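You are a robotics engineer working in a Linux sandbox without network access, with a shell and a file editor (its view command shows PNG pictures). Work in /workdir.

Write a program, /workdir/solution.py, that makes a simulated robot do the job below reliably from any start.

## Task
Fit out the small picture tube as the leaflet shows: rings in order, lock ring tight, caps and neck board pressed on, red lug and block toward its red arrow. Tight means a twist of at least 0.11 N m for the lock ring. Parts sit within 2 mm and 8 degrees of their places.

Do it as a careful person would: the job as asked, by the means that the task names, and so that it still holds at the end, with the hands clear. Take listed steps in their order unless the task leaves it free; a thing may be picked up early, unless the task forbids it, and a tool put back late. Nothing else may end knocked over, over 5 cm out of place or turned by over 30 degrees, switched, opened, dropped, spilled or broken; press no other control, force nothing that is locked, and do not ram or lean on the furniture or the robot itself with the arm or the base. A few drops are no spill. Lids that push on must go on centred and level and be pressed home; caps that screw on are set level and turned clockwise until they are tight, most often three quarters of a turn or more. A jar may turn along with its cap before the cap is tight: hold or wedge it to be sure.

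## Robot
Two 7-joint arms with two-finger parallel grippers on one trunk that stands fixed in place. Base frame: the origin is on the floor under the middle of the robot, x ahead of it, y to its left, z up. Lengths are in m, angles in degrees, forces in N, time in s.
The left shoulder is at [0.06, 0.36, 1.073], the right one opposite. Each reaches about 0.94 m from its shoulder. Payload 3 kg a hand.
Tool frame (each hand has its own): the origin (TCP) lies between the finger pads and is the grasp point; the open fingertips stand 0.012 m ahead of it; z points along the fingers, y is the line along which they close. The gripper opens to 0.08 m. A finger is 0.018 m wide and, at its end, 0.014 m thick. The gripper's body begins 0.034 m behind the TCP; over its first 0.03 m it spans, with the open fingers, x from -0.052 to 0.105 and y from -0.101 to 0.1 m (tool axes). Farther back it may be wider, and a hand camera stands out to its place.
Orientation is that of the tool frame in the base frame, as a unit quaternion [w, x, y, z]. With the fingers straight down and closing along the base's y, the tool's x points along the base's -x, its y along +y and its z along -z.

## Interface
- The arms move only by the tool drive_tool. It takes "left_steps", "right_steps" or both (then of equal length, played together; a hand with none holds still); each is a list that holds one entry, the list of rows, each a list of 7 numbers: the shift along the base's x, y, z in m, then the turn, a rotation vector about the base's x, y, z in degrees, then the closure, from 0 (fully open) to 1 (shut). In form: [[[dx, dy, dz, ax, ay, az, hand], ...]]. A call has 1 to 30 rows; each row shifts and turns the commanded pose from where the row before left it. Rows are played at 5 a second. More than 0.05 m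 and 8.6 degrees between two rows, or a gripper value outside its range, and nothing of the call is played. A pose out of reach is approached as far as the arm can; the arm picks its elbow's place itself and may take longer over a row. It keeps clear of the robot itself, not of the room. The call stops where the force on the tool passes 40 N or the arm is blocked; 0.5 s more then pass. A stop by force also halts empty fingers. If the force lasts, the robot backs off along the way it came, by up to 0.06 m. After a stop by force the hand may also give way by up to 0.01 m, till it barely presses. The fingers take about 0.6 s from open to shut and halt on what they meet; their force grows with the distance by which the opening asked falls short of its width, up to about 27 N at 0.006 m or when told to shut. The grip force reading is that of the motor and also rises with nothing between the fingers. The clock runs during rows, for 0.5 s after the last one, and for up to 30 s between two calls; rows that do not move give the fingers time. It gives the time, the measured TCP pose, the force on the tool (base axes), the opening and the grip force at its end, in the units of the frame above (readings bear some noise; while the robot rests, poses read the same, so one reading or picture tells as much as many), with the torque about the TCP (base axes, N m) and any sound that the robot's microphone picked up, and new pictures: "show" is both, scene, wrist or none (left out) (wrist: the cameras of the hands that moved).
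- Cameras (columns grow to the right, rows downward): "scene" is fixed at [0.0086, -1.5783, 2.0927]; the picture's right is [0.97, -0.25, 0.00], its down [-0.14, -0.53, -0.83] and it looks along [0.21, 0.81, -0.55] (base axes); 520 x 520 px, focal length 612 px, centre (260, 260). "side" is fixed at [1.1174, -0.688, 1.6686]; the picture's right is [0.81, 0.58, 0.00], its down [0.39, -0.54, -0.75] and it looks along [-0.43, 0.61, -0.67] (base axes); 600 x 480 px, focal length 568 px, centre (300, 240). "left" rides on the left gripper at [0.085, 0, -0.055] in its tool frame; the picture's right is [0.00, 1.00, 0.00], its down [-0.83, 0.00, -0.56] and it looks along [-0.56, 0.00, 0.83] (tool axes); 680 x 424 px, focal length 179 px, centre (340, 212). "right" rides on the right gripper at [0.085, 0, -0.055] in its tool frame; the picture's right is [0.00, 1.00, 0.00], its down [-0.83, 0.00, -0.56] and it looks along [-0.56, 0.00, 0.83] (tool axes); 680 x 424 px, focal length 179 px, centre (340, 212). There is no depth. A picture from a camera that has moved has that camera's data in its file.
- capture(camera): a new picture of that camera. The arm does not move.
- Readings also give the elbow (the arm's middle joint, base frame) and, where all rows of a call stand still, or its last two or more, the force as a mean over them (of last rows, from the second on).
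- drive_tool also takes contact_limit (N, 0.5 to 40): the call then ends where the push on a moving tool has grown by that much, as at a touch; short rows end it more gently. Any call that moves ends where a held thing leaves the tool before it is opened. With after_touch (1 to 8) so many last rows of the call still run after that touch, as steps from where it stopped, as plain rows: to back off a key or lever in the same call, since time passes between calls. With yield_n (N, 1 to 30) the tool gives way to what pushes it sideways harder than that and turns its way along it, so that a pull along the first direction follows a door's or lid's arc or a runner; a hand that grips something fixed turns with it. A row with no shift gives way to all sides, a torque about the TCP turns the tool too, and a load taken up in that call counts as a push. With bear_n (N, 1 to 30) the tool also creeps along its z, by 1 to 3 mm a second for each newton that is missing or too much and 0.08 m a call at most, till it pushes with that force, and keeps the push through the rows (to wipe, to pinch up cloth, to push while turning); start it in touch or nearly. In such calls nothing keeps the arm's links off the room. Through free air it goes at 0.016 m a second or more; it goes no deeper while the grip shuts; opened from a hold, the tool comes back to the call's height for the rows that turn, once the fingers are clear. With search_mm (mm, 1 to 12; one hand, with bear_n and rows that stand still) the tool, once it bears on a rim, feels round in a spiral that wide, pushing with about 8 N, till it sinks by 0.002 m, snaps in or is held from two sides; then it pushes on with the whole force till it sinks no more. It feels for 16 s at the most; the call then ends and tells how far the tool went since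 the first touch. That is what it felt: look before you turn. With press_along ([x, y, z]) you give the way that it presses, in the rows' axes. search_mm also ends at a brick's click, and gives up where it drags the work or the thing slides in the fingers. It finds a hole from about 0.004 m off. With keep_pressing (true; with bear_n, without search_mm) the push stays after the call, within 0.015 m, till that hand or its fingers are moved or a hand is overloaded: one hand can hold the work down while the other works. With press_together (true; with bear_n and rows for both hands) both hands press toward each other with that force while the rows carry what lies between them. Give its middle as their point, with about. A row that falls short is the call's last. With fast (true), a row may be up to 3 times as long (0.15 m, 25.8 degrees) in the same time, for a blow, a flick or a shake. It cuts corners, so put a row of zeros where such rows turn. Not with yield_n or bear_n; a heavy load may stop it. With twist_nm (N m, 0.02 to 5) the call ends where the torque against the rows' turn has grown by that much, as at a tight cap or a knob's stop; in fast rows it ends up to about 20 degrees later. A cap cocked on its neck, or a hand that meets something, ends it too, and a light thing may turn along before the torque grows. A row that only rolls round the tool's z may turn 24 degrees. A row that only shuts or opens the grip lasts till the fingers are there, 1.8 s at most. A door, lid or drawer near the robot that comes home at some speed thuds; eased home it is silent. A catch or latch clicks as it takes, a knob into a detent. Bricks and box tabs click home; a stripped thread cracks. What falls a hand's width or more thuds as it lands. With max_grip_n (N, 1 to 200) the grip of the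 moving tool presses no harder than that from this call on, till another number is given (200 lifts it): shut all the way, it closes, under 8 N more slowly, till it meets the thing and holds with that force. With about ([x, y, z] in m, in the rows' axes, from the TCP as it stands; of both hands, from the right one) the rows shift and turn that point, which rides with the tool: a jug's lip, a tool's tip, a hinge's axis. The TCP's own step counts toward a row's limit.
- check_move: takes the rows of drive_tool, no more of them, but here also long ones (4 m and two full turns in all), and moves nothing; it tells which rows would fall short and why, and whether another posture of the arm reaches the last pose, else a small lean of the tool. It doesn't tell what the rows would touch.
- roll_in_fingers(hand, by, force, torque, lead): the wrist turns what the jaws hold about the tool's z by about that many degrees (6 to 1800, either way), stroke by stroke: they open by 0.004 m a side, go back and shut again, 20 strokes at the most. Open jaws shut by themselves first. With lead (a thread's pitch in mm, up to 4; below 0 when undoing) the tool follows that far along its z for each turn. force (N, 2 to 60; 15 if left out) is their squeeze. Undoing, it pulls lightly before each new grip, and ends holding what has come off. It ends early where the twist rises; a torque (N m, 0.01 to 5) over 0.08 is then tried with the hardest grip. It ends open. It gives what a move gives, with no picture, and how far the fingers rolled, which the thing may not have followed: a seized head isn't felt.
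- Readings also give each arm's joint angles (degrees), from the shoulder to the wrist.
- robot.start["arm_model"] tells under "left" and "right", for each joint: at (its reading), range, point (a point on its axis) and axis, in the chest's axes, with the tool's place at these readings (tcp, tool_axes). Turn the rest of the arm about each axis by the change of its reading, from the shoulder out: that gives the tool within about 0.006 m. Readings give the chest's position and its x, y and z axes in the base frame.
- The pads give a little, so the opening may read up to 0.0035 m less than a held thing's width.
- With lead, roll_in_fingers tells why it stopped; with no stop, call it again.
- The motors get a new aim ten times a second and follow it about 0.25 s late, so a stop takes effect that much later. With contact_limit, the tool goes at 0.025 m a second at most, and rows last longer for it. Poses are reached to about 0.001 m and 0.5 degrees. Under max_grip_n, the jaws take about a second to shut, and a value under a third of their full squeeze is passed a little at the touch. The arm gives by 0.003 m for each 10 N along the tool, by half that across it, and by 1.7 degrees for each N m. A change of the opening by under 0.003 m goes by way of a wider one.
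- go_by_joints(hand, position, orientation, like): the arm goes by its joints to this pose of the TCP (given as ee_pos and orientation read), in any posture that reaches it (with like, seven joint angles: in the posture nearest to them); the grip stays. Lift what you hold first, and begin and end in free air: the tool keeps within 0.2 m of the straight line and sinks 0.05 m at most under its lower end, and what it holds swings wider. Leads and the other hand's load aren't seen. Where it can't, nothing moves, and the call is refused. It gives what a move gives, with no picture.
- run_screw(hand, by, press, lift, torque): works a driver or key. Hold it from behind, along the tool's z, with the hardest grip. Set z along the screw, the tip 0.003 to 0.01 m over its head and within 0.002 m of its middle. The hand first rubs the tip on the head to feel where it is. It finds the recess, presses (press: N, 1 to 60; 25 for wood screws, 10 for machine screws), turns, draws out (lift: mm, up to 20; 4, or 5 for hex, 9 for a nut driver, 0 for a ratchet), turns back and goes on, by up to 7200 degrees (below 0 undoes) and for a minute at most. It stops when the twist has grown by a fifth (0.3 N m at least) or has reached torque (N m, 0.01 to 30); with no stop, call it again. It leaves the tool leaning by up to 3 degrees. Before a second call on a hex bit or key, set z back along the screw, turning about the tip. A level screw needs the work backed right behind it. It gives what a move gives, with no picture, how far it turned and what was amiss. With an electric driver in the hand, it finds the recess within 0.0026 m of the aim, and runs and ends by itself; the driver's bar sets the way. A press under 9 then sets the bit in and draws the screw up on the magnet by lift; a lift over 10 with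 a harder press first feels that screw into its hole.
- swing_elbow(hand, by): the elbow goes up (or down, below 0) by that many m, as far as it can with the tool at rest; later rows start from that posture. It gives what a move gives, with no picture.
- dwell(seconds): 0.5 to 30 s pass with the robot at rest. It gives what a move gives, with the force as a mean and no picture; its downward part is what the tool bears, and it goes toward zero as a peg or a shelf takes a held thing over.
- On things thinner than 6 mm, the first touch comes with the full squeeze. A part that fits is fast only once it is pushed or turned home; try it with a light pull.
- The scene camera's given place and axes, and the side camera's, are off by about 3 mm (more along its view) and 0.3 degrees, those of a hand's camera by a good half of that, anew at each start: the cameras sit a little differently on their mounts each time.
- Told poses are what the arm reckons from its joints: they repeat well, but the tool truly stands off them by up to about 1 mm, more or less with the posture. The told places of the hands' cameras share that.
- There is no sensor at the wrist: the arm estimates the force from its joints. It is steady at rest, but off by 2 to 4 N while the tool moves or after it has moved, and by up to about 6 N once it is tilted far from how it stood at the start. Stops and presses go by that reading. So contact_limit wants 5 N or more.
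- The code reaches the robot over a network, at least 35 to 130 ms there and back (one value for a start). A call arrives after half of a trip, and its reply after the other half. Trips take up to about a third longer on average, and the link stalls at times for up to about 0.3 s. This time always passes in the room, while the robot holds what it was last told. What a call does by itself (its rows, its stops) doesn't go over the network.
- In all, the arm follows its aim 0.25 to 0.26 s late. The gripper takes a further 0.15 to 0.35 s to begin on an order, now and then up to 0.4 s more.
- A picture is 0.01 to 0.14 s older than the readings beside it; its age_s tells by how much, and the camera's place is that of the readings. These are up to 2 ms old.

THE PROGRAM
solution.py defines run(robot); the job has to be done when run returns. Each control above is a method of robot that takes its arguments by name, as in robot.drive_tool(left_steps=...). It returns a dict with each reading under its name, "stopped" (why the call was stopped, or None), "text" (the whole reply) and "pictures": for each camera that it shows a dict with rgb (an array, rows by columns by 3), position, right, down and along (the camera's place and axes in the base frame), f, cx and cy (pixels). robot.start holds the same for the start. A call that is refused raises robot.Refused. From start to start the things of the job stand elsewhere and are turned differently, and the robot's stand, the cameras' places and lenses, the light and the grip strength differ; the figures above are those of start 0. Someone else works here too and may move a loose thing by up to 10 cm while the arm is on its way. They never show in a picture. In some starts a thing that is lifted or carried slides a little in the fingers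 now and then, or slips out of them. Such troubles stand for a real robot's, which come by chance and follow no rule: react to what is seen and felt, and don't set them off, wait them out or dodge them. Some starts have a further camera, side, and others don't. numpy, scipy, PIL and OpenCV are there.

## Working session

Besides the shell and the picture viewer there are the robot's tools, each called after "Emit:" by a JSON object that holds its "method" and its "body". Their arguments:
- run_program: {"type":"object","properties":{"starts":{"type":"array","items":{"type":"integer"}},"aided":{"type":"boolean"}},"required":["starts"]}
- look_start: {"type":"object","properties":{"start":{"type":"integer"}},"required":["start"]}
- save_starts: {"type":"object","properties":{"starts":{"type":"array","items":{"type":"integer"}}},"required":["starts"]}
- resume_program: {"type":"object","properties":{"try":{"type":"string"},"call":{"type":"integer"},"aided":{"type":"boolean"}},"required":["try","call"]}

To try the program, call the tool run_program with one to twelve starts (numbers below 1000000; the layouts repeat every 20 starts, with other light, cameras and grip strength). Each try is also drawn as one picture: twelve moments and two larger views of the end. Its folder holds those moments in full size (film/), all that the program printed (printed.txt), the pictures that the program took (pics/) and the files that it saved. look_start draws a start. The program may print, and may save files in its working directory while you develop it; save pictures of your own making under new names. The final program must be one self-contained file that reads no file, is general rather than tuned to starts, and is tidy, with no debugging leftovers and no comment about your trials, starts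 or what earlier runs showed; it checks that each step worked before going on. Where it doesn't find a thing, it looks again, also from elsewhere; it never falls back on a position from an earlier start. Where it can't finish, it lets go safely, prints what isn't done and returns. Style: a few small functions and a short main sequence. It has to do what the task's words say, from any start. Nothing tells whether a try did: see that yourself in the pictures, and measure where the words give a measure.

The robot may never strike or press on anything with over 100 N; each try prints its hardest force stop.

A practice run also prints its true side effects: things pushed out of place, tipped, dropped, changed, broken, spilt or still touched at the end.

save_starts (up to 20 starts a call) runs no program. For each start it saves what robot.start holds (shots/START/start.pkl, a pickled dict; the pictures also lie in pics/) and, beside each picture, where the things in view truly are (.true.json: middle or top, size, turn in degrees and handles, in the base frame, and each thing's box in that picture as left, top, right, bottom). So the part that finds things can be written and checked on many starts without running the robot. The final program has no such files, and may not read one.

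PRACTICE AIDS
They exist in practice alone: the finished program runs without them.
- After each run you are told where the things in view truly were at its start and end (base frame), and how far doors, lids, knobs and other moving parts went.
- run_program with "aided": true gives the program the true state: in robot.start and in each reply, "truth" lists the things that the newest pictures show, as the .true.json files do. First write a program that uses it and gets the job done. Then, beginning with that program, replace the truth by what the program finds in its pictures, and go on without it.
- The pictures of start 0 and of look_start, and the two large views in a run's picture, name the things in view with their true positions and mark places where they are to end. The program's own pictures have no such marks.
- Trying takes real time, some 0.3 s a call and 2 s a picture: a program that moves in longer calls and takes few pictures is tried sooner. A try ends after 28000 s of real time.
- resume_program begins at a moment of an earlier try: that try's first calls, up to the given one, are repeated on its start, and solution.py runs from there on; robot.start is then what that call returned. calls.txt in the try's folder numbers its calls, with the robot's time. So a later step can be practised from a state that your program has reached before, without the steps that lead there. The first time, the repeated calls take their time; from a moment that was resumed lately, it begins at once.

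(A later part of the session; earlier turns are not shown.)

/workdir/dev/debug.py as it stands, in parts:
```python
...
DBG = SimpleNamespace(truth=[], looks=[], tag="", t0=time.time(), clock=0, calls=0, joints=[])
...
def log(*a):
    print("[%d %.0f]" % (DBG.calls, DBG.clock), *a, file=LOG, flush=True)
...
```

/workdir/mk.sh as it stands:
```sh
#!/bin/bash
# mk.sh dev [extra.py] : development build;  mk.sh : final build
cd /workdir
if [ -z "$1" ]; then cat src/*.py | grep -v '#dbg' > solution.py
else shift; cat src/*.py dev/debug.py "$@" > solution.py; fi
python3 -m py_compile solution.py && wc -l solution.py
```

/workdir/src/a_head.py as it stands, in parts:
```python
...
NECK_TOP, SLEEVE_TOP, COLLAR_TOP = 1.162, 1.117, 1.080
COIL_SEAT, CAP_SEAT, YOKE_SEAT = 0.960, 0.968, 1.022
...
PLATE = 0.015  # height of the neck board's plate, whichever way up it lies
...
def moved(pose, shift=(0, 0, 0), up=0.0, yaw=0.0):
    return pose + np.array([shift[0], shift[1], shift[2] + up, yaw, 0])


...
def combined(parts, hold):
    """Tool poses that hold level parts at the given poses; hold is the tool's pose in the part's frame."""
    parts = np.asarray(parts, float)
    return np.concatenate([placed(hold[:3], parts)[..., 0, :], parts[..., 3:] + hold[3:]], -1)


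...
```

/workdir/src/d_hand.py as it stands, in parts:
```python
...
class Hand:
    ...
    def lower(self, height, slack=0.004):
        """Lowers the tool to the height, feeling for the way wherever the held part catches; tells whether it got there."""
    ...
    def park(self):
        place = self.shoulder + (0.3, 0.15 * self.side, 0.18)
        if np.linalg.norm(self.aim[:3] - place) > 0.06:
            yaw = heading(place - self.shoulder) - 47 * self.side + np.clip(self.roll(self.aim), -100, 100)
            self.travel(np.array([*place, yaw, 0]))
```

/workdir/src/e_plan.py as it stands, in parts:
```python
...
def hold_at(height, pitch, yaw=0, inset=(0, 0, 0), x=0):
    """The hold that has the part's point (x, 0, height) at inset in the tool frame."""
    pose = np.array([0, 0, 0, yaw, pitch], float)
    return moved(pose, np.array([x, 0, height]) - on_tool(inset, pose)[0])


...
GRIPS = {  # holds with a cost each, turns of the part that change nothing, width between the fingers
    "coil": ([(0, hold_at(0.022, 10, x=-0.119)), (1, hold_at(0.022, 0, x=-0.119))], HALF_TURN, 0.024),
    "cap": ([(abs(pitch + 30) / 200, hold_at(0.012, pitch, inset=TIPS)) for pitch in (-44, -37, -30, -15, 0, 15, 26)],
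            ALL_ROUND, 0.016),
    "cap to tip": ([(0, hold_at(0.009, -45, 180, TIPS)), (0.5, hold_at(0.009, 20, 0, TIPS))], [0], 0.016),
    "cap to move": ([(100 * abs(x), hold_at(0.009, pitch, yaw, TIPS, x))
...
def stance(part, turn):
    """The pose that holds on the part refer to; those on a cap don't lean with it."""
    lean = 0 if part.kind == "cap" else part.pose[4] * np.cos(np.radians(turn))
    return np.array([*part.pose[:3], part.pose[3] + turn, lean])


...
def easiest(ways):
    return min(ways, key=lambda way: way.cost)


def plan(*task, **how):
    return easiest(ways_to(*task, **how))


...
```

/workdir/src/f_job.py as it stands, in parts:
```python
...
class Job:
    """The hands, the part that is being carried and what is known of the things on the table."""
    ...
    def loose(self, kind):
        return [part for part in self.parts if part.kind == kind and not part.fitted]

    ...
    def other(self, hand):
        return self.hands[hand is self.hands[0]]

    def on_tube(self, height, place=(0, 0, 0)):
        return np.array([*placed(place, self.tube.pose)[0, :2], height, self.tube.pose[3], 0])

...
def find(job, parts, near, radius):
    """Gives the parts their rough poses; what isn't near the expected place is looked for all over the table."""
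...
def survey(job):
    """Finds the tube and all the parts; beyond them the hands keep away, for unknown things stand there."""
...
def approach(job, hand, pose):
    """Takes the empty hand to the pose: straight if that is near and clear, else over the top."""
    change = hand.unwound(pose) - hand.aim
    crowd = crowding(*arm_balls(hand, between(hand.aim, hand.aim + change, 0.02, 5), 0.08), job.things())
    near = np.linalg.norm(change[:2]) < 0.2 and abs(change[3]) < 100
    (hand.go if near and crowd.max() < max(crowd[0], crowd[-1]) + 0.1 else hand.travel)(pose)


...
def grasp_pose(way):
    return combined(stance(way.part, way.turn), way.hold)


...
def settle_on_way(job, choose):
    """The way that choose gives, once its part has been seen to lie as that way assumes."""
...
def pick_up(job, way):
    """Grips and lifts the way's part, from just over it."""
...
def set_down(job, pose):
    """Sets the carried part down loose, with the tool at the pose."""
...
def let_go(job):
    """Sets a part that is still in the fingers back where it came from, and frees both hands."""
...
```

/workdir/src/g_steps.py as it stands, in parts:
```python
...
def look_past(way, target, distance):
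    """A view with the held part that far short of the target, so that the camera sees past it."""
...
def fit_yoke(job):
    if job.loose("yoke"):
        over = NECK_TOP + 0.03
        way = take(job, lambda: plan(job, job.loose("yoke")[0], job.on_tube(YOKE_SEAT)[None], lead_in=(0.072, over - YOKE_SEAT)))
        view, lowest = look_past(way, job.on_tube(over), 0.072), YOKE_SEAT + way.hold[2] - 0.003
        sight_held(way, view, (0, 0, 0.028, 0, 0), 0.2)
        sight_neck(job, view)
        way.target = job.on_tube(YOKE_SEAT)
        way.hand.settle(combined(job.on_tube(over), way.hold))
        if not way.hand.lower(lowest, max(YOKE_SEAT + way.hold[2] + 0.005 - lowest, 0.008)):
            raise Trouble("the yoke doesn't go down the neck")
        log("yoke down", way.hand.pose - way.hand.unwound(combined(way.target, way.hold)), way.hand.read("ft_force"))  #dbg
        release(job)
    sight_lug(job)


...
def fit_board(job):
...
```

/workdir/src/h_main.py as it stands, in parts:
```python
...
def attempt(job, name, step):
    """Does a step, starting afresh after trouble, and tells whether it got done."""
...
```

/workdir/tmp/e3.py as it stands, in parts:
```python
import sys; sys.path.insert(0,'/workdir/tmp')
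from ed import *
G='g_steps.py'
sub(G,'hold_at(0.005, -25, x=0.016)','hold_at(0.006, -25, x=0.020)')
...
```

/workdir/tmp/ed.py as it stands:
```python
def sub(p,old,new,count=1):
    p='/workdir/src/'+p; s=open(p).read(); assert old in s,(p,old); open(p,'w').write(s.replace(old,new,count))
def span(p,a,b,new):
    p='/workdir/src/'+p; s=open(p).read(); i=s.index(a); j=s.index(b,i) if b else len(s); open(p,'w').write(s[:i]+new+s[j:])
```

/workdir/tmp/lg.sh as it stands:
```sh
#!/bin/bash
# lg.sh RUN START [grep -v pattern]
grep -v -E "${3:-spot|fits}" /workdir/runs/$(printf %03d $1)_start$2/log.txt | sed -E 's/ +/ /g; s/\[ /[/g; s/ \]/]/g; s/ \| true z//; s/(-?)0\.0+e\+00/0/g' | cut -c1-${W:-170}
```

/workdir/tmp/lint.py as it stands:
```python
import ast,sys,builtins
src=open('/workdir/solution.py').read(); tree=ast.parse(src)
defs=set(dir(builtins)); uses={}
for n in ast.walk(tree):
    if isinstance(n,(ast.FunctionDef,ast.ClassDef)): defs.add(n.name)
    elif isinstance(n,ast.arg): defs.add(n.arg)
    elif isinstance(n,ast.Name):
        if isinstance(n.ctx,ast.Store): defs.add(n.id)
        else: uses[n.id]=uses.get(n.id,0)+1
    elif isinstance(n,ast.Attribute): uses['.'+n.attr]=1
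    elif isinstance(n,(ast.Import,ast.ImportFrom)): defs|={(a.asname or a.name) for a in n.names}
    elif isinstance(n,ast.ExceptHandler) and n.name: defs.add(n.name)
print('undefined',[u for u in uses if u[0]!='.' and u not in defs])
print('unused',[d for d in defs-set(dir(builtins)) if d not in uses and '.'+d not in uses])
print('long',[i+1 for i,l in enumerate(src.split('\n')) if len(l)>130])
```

Emit:
{"method": "run_program", "body": {"starts": [7,3,14,9], "aided": true}}

```text
start 7: the program ran to its end; ended at 487 s after 298 calls; force stops 0; side effects: none; picture: runs/030_start7/film.png
truly, at the start (base frame, m): small picture tube middle [0.687, 0.253, 1.031], turned 174.0 degrees; degaussing coil middle [0.624, 0.632, 0.92], turned -96.0 degrees; small yoke middle [0.627, 0.673, 0.955], turned -96.0 degrees; magnet ring middle [0.63, -0.003, 0.919], turned -9.0 degrees; magnet ring middle [0.698, 0.065, 0.919], turned 0.0 degrees; spacer ring middle [0.562, -0.071, 0.919], turned -90.0 degrees; magnet ring middle [0.562, 0.065, 0.919], turned -9.0 degrees; magnet ring middle [0.63, -0.071, 0.919], turned 0.0 degrees; spacer ring middle [0.698, -0.003, 0.919], turned -90.0 degrees; magnet ring middle [0.63, 0.065, 0.919], turned -9.0 degrees; magnet ring middle [0.562, -0.003, 0.919], turned 0.0 degrees; push-on cap middle [0.502, -0.149, 0.908], turned -153.0 degrees; push-on cap middle [0.754, -0.013, 0.908], turned -93.0 degrees; push-on cap middle [0.665, -0.182, 0.908], turned -54.0 degrees; push-on cap middle [0.753, -0.177, 0.908], turned 45.0 degrees; lock ring middle [0.698, -0.071, 0.923], turned -90.0 degrees
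truly, at the end (base frame, m): small picture tube middle [0.659, 0.255, 1.031], turned 175.0 degrees; degaussing coil middle [0.658, 0.255, 0.972], turned 175.0 degrees; small yoke middle [0.659, 0.26, 1.069], turned 174.0 degrees; magnet ring middle [0.63, -0.003, 0.919], turned -9.0 degrees; magnet ring middle [0.698, 0.065, 0.919], turned 0.0 degrees; spacer ring middle [0.562, -0.071, 0.919], turned -90.0 degrees; magnet ring middle [0.562, 0.065, 0.919], turned -9.0 degrees; magnet ring middle [0.63, -0.071, 0.919], turned 0.0 degrees; spacer ring middle [0.698, -0.003, 0.919], turned -90.0 degrees; magnet ring middle [0.63, 0.065, 0.919], turned -9.0 degrees; magnet ring middle [0.562, -0.003, 0.919], turned 0.0 degrees; push-on cap middle [0.502, -0.149, 0.908], turned -153.0 degrees; push-on cap middle [0.754, -0.013, 0.908], turned -93.0 degrees; push-on cap middle [0.665, -0.182, 0.908], turned -54.0 degrees; push-on cap middle [0.753, -0.177, 0.908], turned 45.0 degrees; lock ring middle [0.698, -0.071, 0.923], turned -90.0 degrees
Trouble with yoke: the yoke doesn't go down the neck.
a pose was out of reach

start 3: the program ran to its end; ended at 382 s after 252 calls; force stops 0; side effects: none; picture: runs/030_start3/film.png
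truly, at the start (base frame, m): small picture tube middle [0.674, 0.282, 1.031], turned -92.0 degrees; degaussing coil middle [0.672, 0.608, 0.92], turned -87.0 degrees; small yoke middle [0.669, 0.649, 0.955], turned -87.0 degrees; magnet ring middle [0.697, 0.004, 0.919], turned -8.0 degrees; magnet ring middle [0.764, 0.073, 0.919], turned 1.0 degrees; spacer ring middle [0.631, -0.065, 0.919], turned -89.0 degrees; magnet ring middle [0.628, 0.071, 0.919], turned -8.0 degrees; magnet ring middle [0.699, -0.064, 0.919], turned 1.0 degrees; spacer ring middle [0.765, 0.005, 0.919], turned -89.0 degrees; magnet ring middle [0.696, 0.072, 0.919], turned -8.0 degrees; magnet ring middle [0.629, 0.003, 0.919], turned 1.0 degrees; push-on cap middle [0.616, -0.224, 0.908], turned 66.0 degrees; push-on cap middle [0.53, 0.231, 0.908], turned 166.0 degrees; push-on cap middle [0.549, -0.05, 0.908], turned 20.0 degrees; push-on cap middle [0.693, -0.205, 0.908], turned -84.0 degrees; lock ring middle [0.767, -0.063, 0.923], turned -89.0 degrees
truly, at the end (base frame, m): small picture tube middle [0.672, 0.282, 1.031], turned -92.0 degrees; degaussing coil middle [0.672, 0.283, 0.972], turned -92.0 degrees; small yoke middle [0.667, 0.283, 1.069], turned -92.0 degrees; magnet ring middle [0.697, 0.004, 0.919], turned -8.0 degrees; magnet ring middle [0.764, 0.073, 0.919], turned 1.0 degrees; spacer ring middle [0.631, -0.065, 0.919], turned -89.0 degrees; magnet ring middle [0.628, 0.071, 0.919], turned -8.0 degrees; magnet ring middle [0.699, -0.064, 0.919], turned 1.0 degrees; spacer ring middle [0.765, 0.005, 0.919], turned -89.0 degrees; magnet ring middle [0.696, 0.072, 0.919], turned -8.0 degrees; magnet ring middle [0.629, 0.003, 0.919], turned 1.0 degrees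; push-on cap middle [0.616, -0.224, 0.908], turned 66.0 degrees; push-on cap middle [0.53, 0.231, 0.908], turned 166.0 degrees; push-on cap middle [0.549, -0.05, 0.908], turned 20.0 degrees; push-on cap middle [0.693, -0.205, 0.908], turned -84.0 degrees; lock ring middle [0.767, -0.063, 0.923], turned -89.0 degrees
a pose was out of reach

start 14: the program ran to its end; ended at 247 s after 163 calls; force stops 1, the hardest at 40 N; side effects: none; picture: runs/030_start14/film.png
truly, at the start (base frame, m): small picture tube middle [0.548, 0.23, 1.031], turned -95.0 degrees; degaussing coil middle [0.515, 0.541, 0.92], turned -86.0 degrees; small yoke middle [0.511, 0.582, 0.955], turned -86.0 degrees; magnet ring middle [0.544, -0.041, 0.919], turned -10.0 degrees; magnet ring middle [0.613, 0.027, 0.919], turned -1.0 degrees; spacer ring middle [0.476, -0.108, 0.919], turned -91.0 degrees; magnet ring middle [0.477, 0.028, 0.919], turned -10.0 degrees; magnet ring middle [0.544, -0.109, 0.919], turned -1.0 degrees; spacer ring middle [0.612, -0.041, 0.919], turned -91.0 degrees; magnet ring middle [0.545, 0.027, 0.919], turned -10.0 degrees; magnet ring middle [0.476, -0.04, 0.919], turned -1.0 degrees; push-on cap middle [0.438, -0.231, 0.908], turned -22.0 degrees; push-on cap middle [0.452, -0.162, 0.916], turned -124.0 degrees; push-on cap middle [0.521, -0.175, 0.916], turned 38.0 degrees; push-on cap middle [0.412, -0.054, 0.908], turned 29.0 degrees; lock ring middle [0.612, -0.109, 0.923], turned -91.0 degrees
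truly, at the end (base frame, m): small picture tube middle [0.544, 0.228, 1.031], turned -94.0 degrees; degaussing coil middle [0.544, 0.228, 0.972], turned -94.0 degrees; small yoke middle [0.539, 0.228, 1.069], turned -94.0 degrees; magnet ring middle [0.544, -0.041, 0.919], turned -10.0 degrees; magnet ring middle [0.613, 0.027, 0.919], turned -1.0 degrees; spacer ring middle [0.476, -0.108, 0.919], turned -91.0 degrees; magnet ring middle [0.477, 0.028, 0.919], turned -10.0 degrees; magnet ring middle [0.544, -0.109, 0.919], turned -1.0 degrees; spacer ring middle [0.612, -0.041, 0.919], turned -91.0 degrees; magnet ring middle [0.545, 0.027, 0.919], turned -10.0 degrees; magnet ring middle [0.476, -0.04, 0.919], turned -1.0 degrees; push-on cap middle [0.438, -0.231, 0.908], turned -22.0 degrees; push-on cap middle [0.451, -0.162, 0.916], turned -124.0 degrees; push-on cap middle [0.524, -0.175, 0.916], turned 38.0 degrees; push-on cap middle [0.412, -0.054, 0.908], turned 29.0 degrees; lock ring middle [0.612, -0.109, 0.923], turned -91.0 degrees
the fingers came down on something

start 9: the program ran to its end; ended at 201 s after 139 calls; force stops 0; side effects: none; picture: runs/030_start9/film.png
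truly, at the start (base frame, m): small picture tube middle [0.773, 0.219, 1.031], turned -89.0 degrees; degaussing coil middle [0.668, 0.539, 0.92], turned -97.0 degrees; small yoke middle [0.672, 0.581, 0.955], turned -97.0 degrees; magnet ring middle [0.695, -0.051, 0.919], turned -11.0 degrees; magnet ring middle [0.765, 0.015, 0.919], turned -2.0 degrees; spacer ring middle [0.625, -0.116, 0.919], turned -92.0 degrees; magnet ring middle [0.629, 0.02, 0.919], turned -11.0 degrees; magnet ring middle [0.693, -0.119, 0.919], turned -2.0 degrees; spacer ring middle [0.763, -0.053, 0.919], turned -92.0 degrees; magnet ring middle [0.697, 0.017, 0.919], turned -11.0 degrees; magnet ring middle [0.627, -0.048, 0.919], turned -2.0 degrees; push-on cap middle [0.65, -0.283, 0.908], turned -151.0 degrees; push-on cap middle [0.559, -0.11, 0.908], turned 154.0 degrees; push-on cap middle [0.706, -0.276, 0.908], turned -72.0 degrees; push-on cap middle [0.551, -0.25, 0.908], turned -152.0 degrees; lock ring middle [0.761, -0.121, 0.923], turned -92.0 degrees
truly, at the end (base frame, m): small picture tube middle [0.773, 0.219, 1.031], turned -89.0 degrees; degaussing coil middle [0.774, 0.22, 0.972], turned -90.0 degrees; small yoke middle [0.768, 0.219, 1.069], turned -90.0 degrees; magnet ring middle [0.695, -0.051, 0.919], turned -11.0 degrees; magnet ring middle [0.765, 0.015, 0.919], turned -2.0 degrees; spacer ring middle [0.625, -0.116, 0.919], turned -92.0 degrees; magnet ring middle [0.629, 0.02, 0.919], turned -11.0 degrees; magnet ring middle [0.693, -0.119, 0.919], turned -2.0 degrees; spacer ring middle [0.763, -0.053, 0.919], turned -92.0 degrees; magnet ring middle [0.697, 0.017, 0.919], turned -11.0 degrees; magnet ring middle [0.627, -0.048, 0.919], turned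 -2.0 degrees; push-on cap middle [0.65, -0.283, 0.908], turned -151.0 degrees; push-on cap middle [0.559, -0.11, 0.908], turned 154.0 degrees; push-on cap middle [0.706, -0.276, 0.908], turned -72.0 degrees; push-on cap middle [0.551, -0.25, 0.908], turned -152.0 degrees; lock ring middle [0.761, -0.121, 0.923], turned -92.0 degrees
the fingers came down on something
```

```bash
cd /workdir && for s in 7 3 14 9; do echo "--- $s"; W=200 tmp/lg.sh 30 $s "fits|spot|took|touch|fine|=====|down" | sed -n '/way board None/,$p'; done
```

```text
--- 7
[153 278] way board None left 0.1 [0.6158 0.5719 0.94 -5.625 0.] [0.6584 0.2559 1.194 265.3438 0.]
[167 297] gap 0.0288
[171 305] gap 0.0288
[176 315] handed [-0.0008 -0.001 0.0003 0.3215 -0.1821] [-0.0002 -0. 0.0002 -0.4694 -0.0711] 0.055 [2.3 0.2 0.1]
[184 328] gap 0.055
[200 343] plate [0.5621 -0.133 0.9235 -0.1562 -0.5] 0.75 149.55 54.75
[211 363] gap 0.0547
[215 372] gap 0.0547
[238 400] plate [0.616 0.5719 0.9231 -94.75 -0.75] 0.63 157.28 70.24
[238 400] way board by its socket left 0.1 [0.6159 0.5704 0.942 -94.75 -25.]
[244 410] gap 0.0269
[248 417] gap 0.0269
[253 427] handed [-0.0003 -0.0001 -0.0012 -0.6971 0.2205] [-0.0006 0.0008 -0.0005 0.264 -0.0703] 0.055 [1.6 -0.9 1.5]
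[261 440] gap 0.055
[277 455] plate [0.5618 -0.1335 0.9235 0.125 0.] 0.54 30.03 56.37
[277 455] way board None left 0.8 [0.5618 -0.1335 0.9405 270.125 0.] [0.6584 0.2559 1.194 445.3438 0.]
[288 475] way board None left 0.1 [0.5614 -0.1335 0.9405 -89.3438 0.] [0.6584 0.2559 1.194 265.3438 0.]
[296 485] >> r right hand out of reach, approached as far as the arm can: row 10 (row 10: the arm would meet the other arm; short by 0.032 m and 4.0 degrees) [0.5284 -0.1955 1.2091 81.8315 12.5312] [0
[296 485] TROUBLE a pose was out of reach
[298 487] >> l left hand out of reach, approached as far as the arm can: row 1 (row 1: the arm would meet the other arm; short by 0.036 m and 0.0 degrees) [0.5617 -0.1326 0.9793 -89.3517 0.1621] [-2.1
--- 3
[105 159] way board None left 0.1 [0.6745 0.5492 0.94 3.75 0.] [0.6746 0.2832 1.194 -1.5938 0.]
[119 179] gap 0.029
[123 188] gap 0.029
[128 198] handed [-0.0011 -0.0009 0.001 -0.485 -0.0022] [-0.0001 0.0015 -0.0004 0.2774 -0.3621] 0.055 [4.1 -0.4 1.1]
[136 211] gap 0.055
[151 226] plate [0.6302 -0.1282 0.9233 14.875 0.125] 0.76 175.42 61.05
[161 244] gap 0.0548
[165 254] gap 0.0548
[189 285] plate [0.6745 0.5492 0.9227 -86.2812 0.1875] 0.81 143.72 63.29
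[189 285] way board by its socket left 0.1 [0.6746 0.5477 0.9416 -86.2812 -25.]
[194 294] gap 0.0271
[198 302] gap 0.0271
[202 309] >> r BY JOINTS [105.5 -39.8 -67.5 103.1 19.5 55.5 -65.8] -> [40.9 -6.7 -28.4 99.3 61.9 76.9 -87.6] [0.5801 -0.0954 1.3706 90.1024 64.8864] [1.1 0.4 2.8]
[205 315] handed [0.0001 -0.0004 -0.0004 -0.4281 0.1096] [-0.0001 0.0008 -0.0006 0.8296 -0.2534] 0.055 [-0.2 0.9 2.]
[213 328] gap 0.055
[229 343] plate [0.6299 -0.1264 0.9232 14.8125 0.25] 0.52 36.80 57.44
[229 343] way board None left 0.2 [0.6299 -0.1264 0.9402 284.8125 0.] [0.6746 0.2832 1.194 178.4062 0.]
[236 362] >> l BY JOINTS [-100.7 -43.2 115.8 48.6 21.3 101.4 -104.3] -> [46.2 30.9 5.4 49.6 -21.2 100.6 -88.2] [0.5577 -0.1105 1.2503 -135.2062 -18.2268] [-1. -0.1 0.8]
[242 369] way board None left 0.1 [0.6296 -0.1268 0.94 -74.4062 0.] [0.6746 0.2832 1.194 -1.5938 0.]
[250 381] >> r right hand out of reach, approached as far as the arm can: row 11 (row 11: the arm would meet the other arm; short by 0.037 m and 4.0 degrees) [0.5867 -0.1887 1.2089 95.7417 12.5043] [-
[250 381] TROUBLE a pose was out of reach
[252 382] >> l left hand out of reach, approached as far as the arm can: row 1 (row 1: the arm would meet the other arm; short by 0.033 m and 0.0 degrees) [0.6311 -0.127 0.9838 -74.4733 0.1606] [-0.2 
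--- 14
[102 154] way board None left 0.1 [0.5173 0.4797 0.94 4.2188 0.] [0.5444 0.2276 1.194 -3.7812 0.]
[115 173] gap 0.0292
[119 181] gap 0.0292
[124 190] handed [-0.0004 0.0005 0.0008 0.3964 -0.0015] [-0.001 0.0004 -0.0008 -0.1617 -0.0018] 0.0551 [-1.8 0.1 -0.6]
[132 204] gap 0.0551
[147 217] plate [0.4714 -0.1755 0.9263 102.1875 22.6875] 0.76 185.34 70.09
--- 9
[117 172] way board None left 0.7 [0.5836 0.1484 0.94 -84.8438 15.] [0.7734 0.2193 1.194 0.75 15.]
[123 180] way board None left 5.6 [0.5858 0.1472 0.932 -84.4062 15.] [0.7734 0.2193 1.194 0.75 15.]
```

```bash
cd /workdir; for s in 14 9; do echo "--- $s"; W=260 tmp/lg.sh 30 $s "XXX" | tail -22; done; echo --- 7; W=260 tmp/lg.sh 30 7 "XXX" | sed -n '/===== yoke/,/upturn it/p'
```

```text
--- 14
[92 136] inhand [-0.4869 -4.9409 47.4] tilt 0 yaw -0 0.0273
[92 136] in hand yoke [0. 0. -0. 0. 0.] 0.35
[92 136] neck [0.0005 -0.0005] 0.89 tube [0.5444 0.2276 0.9 -93.7812 0.] 0.54 err [0.4 -0.4] yaw 0 z 1.031 tilt 0
[95 145] >> l stopped in row 5 (left hand): touch [0.5446 0.2277 1.1022 -93.6443 -45.1063] [-1.2 -0.7 -1.1]
[95 145] yoke down [0.0002 0.0001 0.0002 0.137 0.] [-1.2 -0.7 -1.1]
[102 154] lug yoke [0.5444 0.2276 1.022 -93.0312 0.] 0.85 err [5.4 -0.4] yaw 1 z 1.069 tilt 0
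[102 154] ===== upturn it
[102 154] way board None left 0.1 [0.5173 0.4797 0.94 4.2188 0.] [0.5444 0.2276 1.194 -3.7812 0.]
[107 164] spot board [0.5176 0.4792 0.908 -85.7812 0.] 0.72 
[110 166] fits ['0.900/0:0.29', '0.908/0:0.39']
[110 166] fine board [0.5203 0.4811 0.908 -85.9375 0.] 0.39 
[115 173] took [-0.0003 0.0006 -0.0003 0.0654 0.0449] 0.0292
[115 173] gap 0.0292
[119 181] gap 0.0292
[124 190] handed [-0.0004 0.0005 0.0008 0.3964 -0.0015] [-0.001 0.0004 -0.0008 -0.1617 -0.0018] 0.0551 [-1.8 0.1 -0.6]
[132 204] gap 0.0551
[135 207] >> r stopped in row 4 (right hand): touch [0.4669 -0.1511 0.9432 105.0521 -25.105] [-1.2 0.1 -2.8]
[136 208] >> r stopped in row 2 (right hand): touch [0.4676 -0.1507 0.9431 105.1436 -24.9962] [-0.2 -0.2 -0.8]
[147 217] plate [0.4714 -0.1755 0.9263 102.1875 22.6875] 0.76 185.34 70.09
[157 236] >> l stopped in row 6 (left hand): touch [0.4717 -0.1769 0.9396 -77.616 -22.6906] [-2. -0.9 2.]
[158 237] >> l stopped in row 2 (left hand): touch [0.4717 -0.177 0.9394 -77.3764 -22.6517] [-0.9 -1.4 0.9]
[158 237] TROUBLE the fingers came down on something
--- 9
[92 129] spot yoke [0.6798 0.5776 0.908 0. 0.] 0.67 err [7.8 -3.4] yaw -83 z 0.955 tilt 0
[95 132] fits ['0.900/0:0.39', '0.908/0:0.59']
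[95 132] fine yoke [0.6767 0.5798 0.908 -96.0938 0.] 0.63 err [4.7 -1.2] yaw 1 z 0.955 tilt 0
[99 137] took [0.0003 -0.0002 -0.0001 -0.2871 0.2549] 0.0267
[106 145] inhand [-0.8329 -4.7944 47.4] tilt 0 yaw -0 0.0267
[106 145] in hand yoke [0. 0. 0.0001 0. 0.] 0.33
[106 145] neck [0.0008 0.001] 0.77 tube [0.7734 0.2193 0.9 -89.25 0.] 0.44 err [0.4 0.3] yaw -0 z 1.031 tilt 0
[109 152] >> l stopped in row 21 (left hand): touch [0.7733 0.2191 1.1803 -134.3505 -44.1903] [2.2 -1.6 -2.1]
[110 164] yoke down [-0.0005 -0.0003 0. 0.0061 0.2132] [-3.8 -3.3 3.]
[117 172] lug yoke [0.7734 0.2193 1.022 -88.5 0.] 0.86 err [5.4 0.3] yaw 2 z 1.069 tilt 0
[117 172] ===== upturn it
[117 172] way board None left 0.7 [0.5836 0.1484 0.94 -84.8438 15.] [0.7734 0.2193 1.194 0.75 15.]
[120 177] spot board [0.5855 0.1503 0.908 -173.4375 0.] 0.71 
[123 180] fits ['0.900/0:0.35', '0.908/0:0.27']
[123 180] fine board [0.5858 0.1472 0.9 -174.4062 0.] 0.37 
[123 180] way board None left 5.6 [0.5858 0.1472 0.932 -84.4062 15.] [0.7734 0.2193 1.194 0.75 15.]
[126 183] spot board [0.5839 0.1492 0.9 -174.8438 0.] 0.73 
[129 186] fits ['0.900/0:0.36', '0.908/0:0.26']
[129 186] fine board [0.5856 0.149 0.9 -174.6562 0.] 0.37 
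[133 192] >> l stopped in row 6 (left hand): touch [0.5865 0.1471 0.9429 -84.5534 -24.6939] [0.2 -2.7 2.3]
[134 193] >> l stopped in row 2 (left hand): touch [0.5866 0.1473 0.9425 -84.5376 -24.9305] [0.3 -1.8 0.7]
[134 193] TROUBLE the fingers came down on something
--- 7
[62 104] ===== yoke
[62 104] way yoke None left 0.8 [0.6325 0.6705 0.988 90. -45.] [0.654 0.2554 1.102 264.5938 -45.]
[68 117] spot yoke [0.6323 0.6703 0.908 0. 0.] 0.73 err [5.3 -2.7] yaw -84 z 0.955 tilt 0
[71 120] fits ['0.900/0:0.40', '0.908/0:0.58']
[71 120] fine yoke [0.6321 0.673 0.908 -93.4688 0.] 0.64 err [5.1 0.] yaw 3 z 0.955 tilt 0
[71 120] way yoke None left 0.8 [0.6321 0.673 0.988 -78.4688 -45.] [0.654 0.2554 1.102 189.5938 -45.]
[76 131] spot yoke [0.6294 0.6754 0.908 0. 0.] 0.76 err [2.4 2.4] yaw -84 z 0.955 tilt 0
[79 134] fits ['0.900/0:0.44', '0.908/0:0.67']
[79 134] fine yoke [0.6324 0.6738 0.908 -94.7812 0.] 0.71 err [5.4 0.8] yaw 1 z 0.955 tilt 0
[84 140] took [-0.0002 0.0005 0.0001 -0.1733 0.1526] 0.0266
[91 150] inhand [-0.0616 -4.7261 24.8] tilt 0 yaw 0 0.0262
[91 150] in hand yoke [0. 0. -0.0151 0. 0.] 0.36
[91 150] neck [0.0004 0.0001] 0.82 tube [0.6544 0.2556 0.9 174.5938 0.] 0.49 err [0.4 0.6] yaw 1 z 1.031 tilt 0
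[95 160] >> l stopped in row 6 (left hand): touch [0.6542 0.2552 1.125 -170.2761 -44.9597] [0. 0.8 -1.3]
[96 177] >> l the left tool went since the first touch: [0.0013, -0.0014, -0.0002] [0.6555 0.2538 1.1245 -170.7491 -44.9562] [2.9 10.6 3.9]
[97 178] >> l stopped in row 2 (left hand): touch [0.6555 0.2538 1.1245 -170.8365 -44.9512] [1. 3.4 -0.3]
[98 184] >> l the left tool went since the first touch: [-0.0002, 0.0004, 0.0]|stopped in row 10 (left hand): it sank and bears again, or is held from two sides [0.6553 0.2543 1.1245 -170.5383 -44.944] [5.2 3. 0.1]
[99 185] >> l stopped in row 3 (left hand): touch [0.6554 0.2542 1.1245 -170.6823 -45.0532] [1. 1.9 -0.7]
[100 202] >> l the left tool went since the first touch: [0.0031, 0.0009, -0.0002] [0.6582 0.2553 1.1243 -169.5691 -44.9538] [3.1 1.7 5.6]
[100 202] TROUBLE yoke the yoke doesn't go down the neck
[100 202] ===== yoke
[109 215] >> l stopped in row 5 (left hand): touch [0.6319 0.6744 1.0111 -80.0757 -44.6697] [-1.8 2.9 -1.7]
[110 216] >> l stopped in row 2 (left hand): touch [0.6321 0.6736 1.0107 -79.7809 -44.821] [-2. 2.7 0.9]
[122 233] tube tube [0.6587 0.2552 0.9 175.3438 0.] 0.40 err [-0.3 0.2] yaw 0 z 1.031 tilt 0
[122 233] way yoke None left 1.0 [0.6324 0.6738 0.988 -19.7812 -45.] [0.6587 0.2552 1.102 250.3438 -45.]
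[127 242] spot yoke [0.6285 0.6758 0.908 0. 0.] 0.76 err [1.5 1.8] yaw -85 z 0.955 tilt 0
[130 245] fits ['0.900/0:0.42', '0.908/0:0.64']
[130 245] fine yoke [0.6322 0.6744 0.908 -93. 0.] 0.68 err [5.2 0.4] yaw 2 z 0.955 tilt 0
[135 251] took [0.0004 0.0003 -0.0002 -0.3357 0.138] 0.0266
[142 260] inhand [-0.3532 -5.5466 47.5] tilt 0 yaw -1 0.0266
[142 260] in hand yoke [0. 0. 0.003 0. 0.] 0.32
[142 260] neck [-0.0003 0.0007] 0.91 tube [0.6584 0.2559 0.9 175.3438 0.] 0.49 err [-0.6 0.9] yaw 0 z 1.031 tilt 0
[146 270] >> l stopped in row 4 (left hand): touch [0.6588 0.2553 1.1019 -109.6323 -45.0012] [-1.2 0.6 -1.7]
[146 270] yoke down [0.0004 -0.0006 0.0029 0.024 0.] [-1.2 0.6 -1.7]
[153 278] lug yoke [0.6584 0.2559 1.022 174.2188 0.] 0.96 err [-0.6 -4.1] yaw 0 z 1.069 tilt 0
[153 278] ===== upturn it
```

```bash
cd /workdir && cat > tmp/e4.py <<'E'
import sys; sys.path.insert(0,'/workdir/tmp')
from ed import *
G='g_steps.py'
sub(G,'''        view, lowest = look_past(way, job.on_tube(over), 0.072), YOKE_SEAT + way.hold[2] - 0.003
''','''        view, gripped_at = look_past(way, job.on_tube(over), 0.072), way.hold[2]
''')
sub(G,'''lower(lowest, max(YOKE_SEAT + way.hold[2] + 0.005 - lowest, 0.008)):''','''lower(YOKE_SEAT + gripped_at - 0.003, 0.008 + 1.5 * max(way.hold[2] - gripped_at, 0)):''')
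E
python3 tmp/e4.py
cat > dev/lean.py <<'E'

def run(robot):
    job = DBG.job = Job(robot)
    survey(job)
    attempt(job, "coil", fit_coil)
    attempt(job, "yoke", fit_yoke)
    job.mishaps = []
    try:
        DBG.tag = "prepare"; log("===== lean it")
        board = job.loose("board")[0]
        settle_on_way(job, lambda: plan(job, board, job.on_tube(NECK_TOP)[None]))
        board.kind, board.pose = "fallen board", moved(board.pose, up=PLATE, yaw=90)
        GRIPS["a"], GRIPS["b"] = ([(0, hold_at(0.004, -35))], [0], 0.056), ([(0, hold_at(0.004, 15))], [180], 0.056)
        way = easiest(plan(job, board, moved(board.pose, yaw=t)[None], g) for g, t in (("a", 0), ("b", 180)))
        job.other(way.hand).park()
        approach(job, way.hand, moved(grasp_pose(way), up=0.04))
        pick_up(job, way)
        way.target = stance(board, way.turn) + (0, 0, 0.005, 0, 48 if way.hold[4] < 0 else -48)
        set_down(job, combined(way.target, way.hold))
        DBG.tag = "recover"; log("===== recover")
        find(job, [board], board.pose, 0.15)
        fit_board(job)
        log("FITTED")
    except Trouble as trouble:
        log("TROUBLE", trouble); print(trouble)
    with suppress(Trouble): let_go(job)
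E
./mk.sh dev dev/lean.py
```

```text
1616 solution.py
```

Emit:
{"method": "run_program", "body": {"starts": [3,12], "aided": true}}

```text
start 3: the program ran to its end; ended at 264 s after 181 calls; force stops 0; side effects: none; picture: runs/031_start3/film.png
truly, at the start (base frame, m): small picture tube middle [0.674, 0.282, 1.031], turned -92.0 degrees; degaussing coil middle [0.672, 0.608, 0.92], turned -87.0 degrees; small yoke middle [0.669, 0.649, 0.955], turned -87.0 degrees; magnet ring middle [0.697, 0.004, 0.919], turned -8.0 degrees; magnet ring middle [0.764, 0.073, 0.919], turned 1.0 degrees; spacer ring middle [0.631, -0.065, 0.919], turned -89.0 degrees; magnet ring middle [0.628, 0.071, 0.919], turned -8.0 degrees; magnet ring middle [0.699, -0.064, 0.919], turned 1.0 degrees; spacer ring middle [0.765, 0.005, 0.919], turned -89.0 degrees; magnet ring middle [0.696, 0.072, 0.919], turned -8.0 degrees; magnet ring middle [0.629, 0.003, 0.919], turned 1.0 degrees; push-on cap middle [0.616, -0.224, 0.908], turned 66.0 degrees; push-on cap middle [0.53, 0.231, 0.908], turned 166.0 degrees; push-on cap middle [0.549, -0.05, 0.908], turned 20.0 degrees; push-on cap middle [0.693, -0.205, 0.908], turned -84.0 degrees; lock ring middle [0.767, -0.063, 0.923], turned -89.0 degrees
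truly, at the end (base frame, m): small picture tube middle [0.674, 0.282, 1.031], turned -92.0 degrees; degaussing coil middle [0.674, 0.282, 0.972], turned -92.0 degrees; small yoke middle [0.669, 0.282, 1.069], turned -93.0 degrees; magnet ring middle [0.697, 0.004, 0.919], turned -8.0 degrees; magnet ring middle [0.764, 0.073, 0.919], turned 1.0 degrees; spacer ring middle [0.631, -0.065, 0.919], turned -89.0 degrees; magnet ring middle [0.628, 0.071, 0.919], turned -8.0 degrees; magnet ring middle [0.699, -0.064, 0.919], turned 1.0 degrees; spacer ring middle [0.765, 0.005, 0.919], turned -89.0 degrees; magnet ring middle [0.696, 0.072, 0.919], turned -8.0 degrees; magnet ring middle [0.629, 0.003, 0.919], turned 1.0 degrees; push-on cap middle [0.616, -0.224, 0.908], turned 66.0 degrees; push-on cap middle [0.53, 0.231, 0.908], turned 166.0 degrees; push-on cap middle [0.549, -0.05, 0.908], turned 20.0 degrees; push-on cap middle [0.693, -0.205, 0.908], turned -84.0 degrees; lock ring middle [0.767, -0.063, 0.923], turned -89.0 degrees

start 12: the program ran to its end; ended at 262 s after 171 calls; force stops 0; side effects: none; picture: runs/031_start12/film.png
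truly, at the start (base frame, m): small picture tube middle [0.684, 0.231, 1.031], turned -8.0 degrees; degaussing coil middle [0.621, 0.531, 0.92], turned -85.0 degrees; small yoke middle [0.616, 0.573, 0.955], turned -85.0 degrees; magnet ring middle [0.656, -0.036, 0.919], turned -12.0 degrees; magnet ring middle [0.727, 0.029, 0.919], turned -3.0 degrees; spacer ring middle [0.584, -0.101, 0.919], turned -93.0 degrees; magnet ring middle [0.591, 0.035, 0.919], turned -12.0 degrees; magnet ring middle [0.652, -0.104, 0.919], turned -3.0 degrees; spacer ring middle [0.724, -0.039, 0.919], turned -93.0 degrees; magnet ring middle [0.659, 0.032, 0.919], turned -12.0 degrees; magnet ring middle [0.588, -0.033, 0.919], turned -3.0 degrees; push-on cap middle [0.594, -0.24, 0.908], turned -36.0 degrees; push-on cap middle [0.492, -0.086, 0.908], turned -14.0 degrees; push-on cap middle [0.735, -0.254, 0.908], turned 51.0 degrees; push-on cap middle [0.506, 0.011, 0.908], turned -139.0 degrees; lock ring middle [0.72, -0.107, 0.923], turned -93.0 degrees
truly, at the end (base frame, m): small picture tube middle [0.684, 0.231, 1.031], turned -8.0 degrees; degaussing coil middle [0.684, 0.231, 0.972], turned -8.0 degrees; small yoke middle [0.683, 0.226, 1.069], turned -7.0 degrees; magnet ring middle [0.656, -0.036, 0.919], turned -12.0 degrees; magnet ring middle [0.727, 0.029, 0.919], turned -3.0 degrees; spacer ring middle [0.584, -0.101, 0.919], turned -93.0 degrees; magnet ring middle [0.591, 0.035, 0.919], turned -12.0 degrees; magnet ring middle [0.652, -0.104, 0.919], turned -3.0 degrees; spacer ring middle [0.724, -0.039, 0.919], turned -93.0 degrees; magnet ring middle [0.659, 0.032, 0.919], turned -12.0 degrees; magnet ring middle [0.588, -0.033, 0.919], turned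 -3.0 degrees; push-on cap middle [0.594, -0.24, 0.908], turned -36.0 degrees; push-on cap middle [0.492, -0.086, 0.908], turned -14.0 degrees; push-on cap middle [0.735, -0.254, 0.908], turned 51.0 degrees; push-on cap middle [0.506, 0.011, 0.908], turned -139.0 degrees; lock ring middle [0.72, -0.107, 0.923], turned -93.0 degrees
```

```bash
cd /workdir && for s in 3 12; do echo "--- $s"; W=170 tmp/lg.sh 31 $s "fits|fine|down|gap" | sed -n '/lean it/,$p'; done
```

```text
--- 3
[104 150] ===== lean it
[104 150] way board None left 0.1 [0.6745 0.5493 0.94 3.75 0.] [0.6744 0.2829 1.194 -1.4688 0.]
[109 160] spot board [0.6734 0.5463 0.908 -86.25 0.] 0.60 
[117 171] spot board [0.7372 0.6032 0.908 -88.5938 0.] 0.37 
[117 171] way board None left 0.1 [0.7372 0.6032 0.94 1.4062 0.] [0.6744 0.2829 1.194 -1.4688 0.]
[120 177] spot board [0.7374 0.6048 0.908 -88.5938 0.] 0.65 
[131 198] took [-0.0006 0.0002 0.0001 -0.0301 -0.1657] 0.055
[138 206] ===== recover
[143 212] spot fallen board [0.7583 0.605 0.923 0. 0.] 0.35 
[152 221] plate [0.7599 0.6055 0.9227 -87.5 0.25] 0.51 41.09 70.19
[152 221] way board board left 0.1 [0.7599 0.6055 0.9397 2.5 0.] [0.6744 0.2829 1.194 -1.4688 0.]
[155 225] spot board [0.7585 0.6033 0.9077 -86.7188 0.] 0.58 
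[163 236] took [0.0001 0.0003 -0.0002 -0.1773 0.1178] 0.0292
[170 244] neck [-0.0011 -0.0013] 0.78 tube [0.6734 0.2816 0.9 -91.4688 0.] 0.49 err [-0.6 -0.4] yaw 1 z 1.031 tilt 0
[173 247] >> l stopped in row 5 (left hand): touch [0.6737 0.2818 1.1858 -1.7194 0.224] [-0.7 -0.5 -3.4]
[174 256] >> l the left tool went since the first touch: [0.001, 0.0004, -0.0055]|heard: snap|stopped in row 10 (left hand): it sank and bears again, or is held from two 
[174 256] pressed True [0.0012 0.0006 -0.0003 -0.2556 -0.7899] [-3. -1.5 1.7]
[176 258] FITTED
--- 12
[100 153] ===== lean it
[100 153] way board None left 0.5 [0.6254 0.4712 0.94 185.1562 0.] [0.6841 0.2303 1.194 261.9062 0.]
[105 160] spot board [0.6235 0.4735 0.908 -85.3125 0.] 0.66 
[116 179] took [0.0005 0.0006 -0.0001 -0.1189 0.0474] 0.0554
[121 185] >> l stopped in row 6 (left hand): touch [0.6238 0.4708 0.9325 4.7516 13.0901] [-2. -1.7 0.7]
[122 186] >> l stopped in row 1 (left hand): touch [0.6238 0.4708 0.9327 5.1709 13.3482] [0.3 -0.4 3.3]
[124 189] ===== recover
[129 198] spot fallen board [0.6544 0.4708 0.923 0. 0.] 0.34 
[140 214] plate [0.6474 0.4704 0.9227 -80.6875 0.] 0.50 31.10 59.32
[140 214] way board board left 0.3 [0.6474 0.4704 0.9397 189.3125 0.] [0.6841 0.2303 1.194 261.9062 0.]
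[145 225] spot board [0.6463 0.471 0.9077 -77.8125 0.] 0.45 
[153 234] took [0.0001 -0.0004 -0.0001 -0.6148 -0.0172] 0.0292
[160 242] neck [-0.0001 -0.] 0.85 tube [0.684 0.2303 0.9 -8.0938 0.] 0.61 err [0. -0.7] yaw -0 z 1.031 tilt 0
[163 246] >> l stopped in row 4 (left hand): touch [0.6839 0.2302 1.1923 -98.4371 -0.1497] [-2. -2.3 1.1]
[164 254] >> l the left tool went since the first touch: [-0.0007, 0.0007, -0.0069]|heard: snap|stopped in row 10 (left hand): it sank and bears again, or is held from tw
[164 254] pressed True [-0.0009 0.0007 0.0018 -0.6675 0.0505] [-2. -1.1 2.]
[166 256] FITTED
```

```bash
cd /workdir && rm -rf tmp/src_v7 && cp -r src tmp/src_v7 && ./mk.sh && python3 tmp/lint.py && ./mk.sh dev
```

```text
1511 solution.py
undefined []
unused ['run', 'giver', '_', '__init__']
long []
1590 solution.py
```

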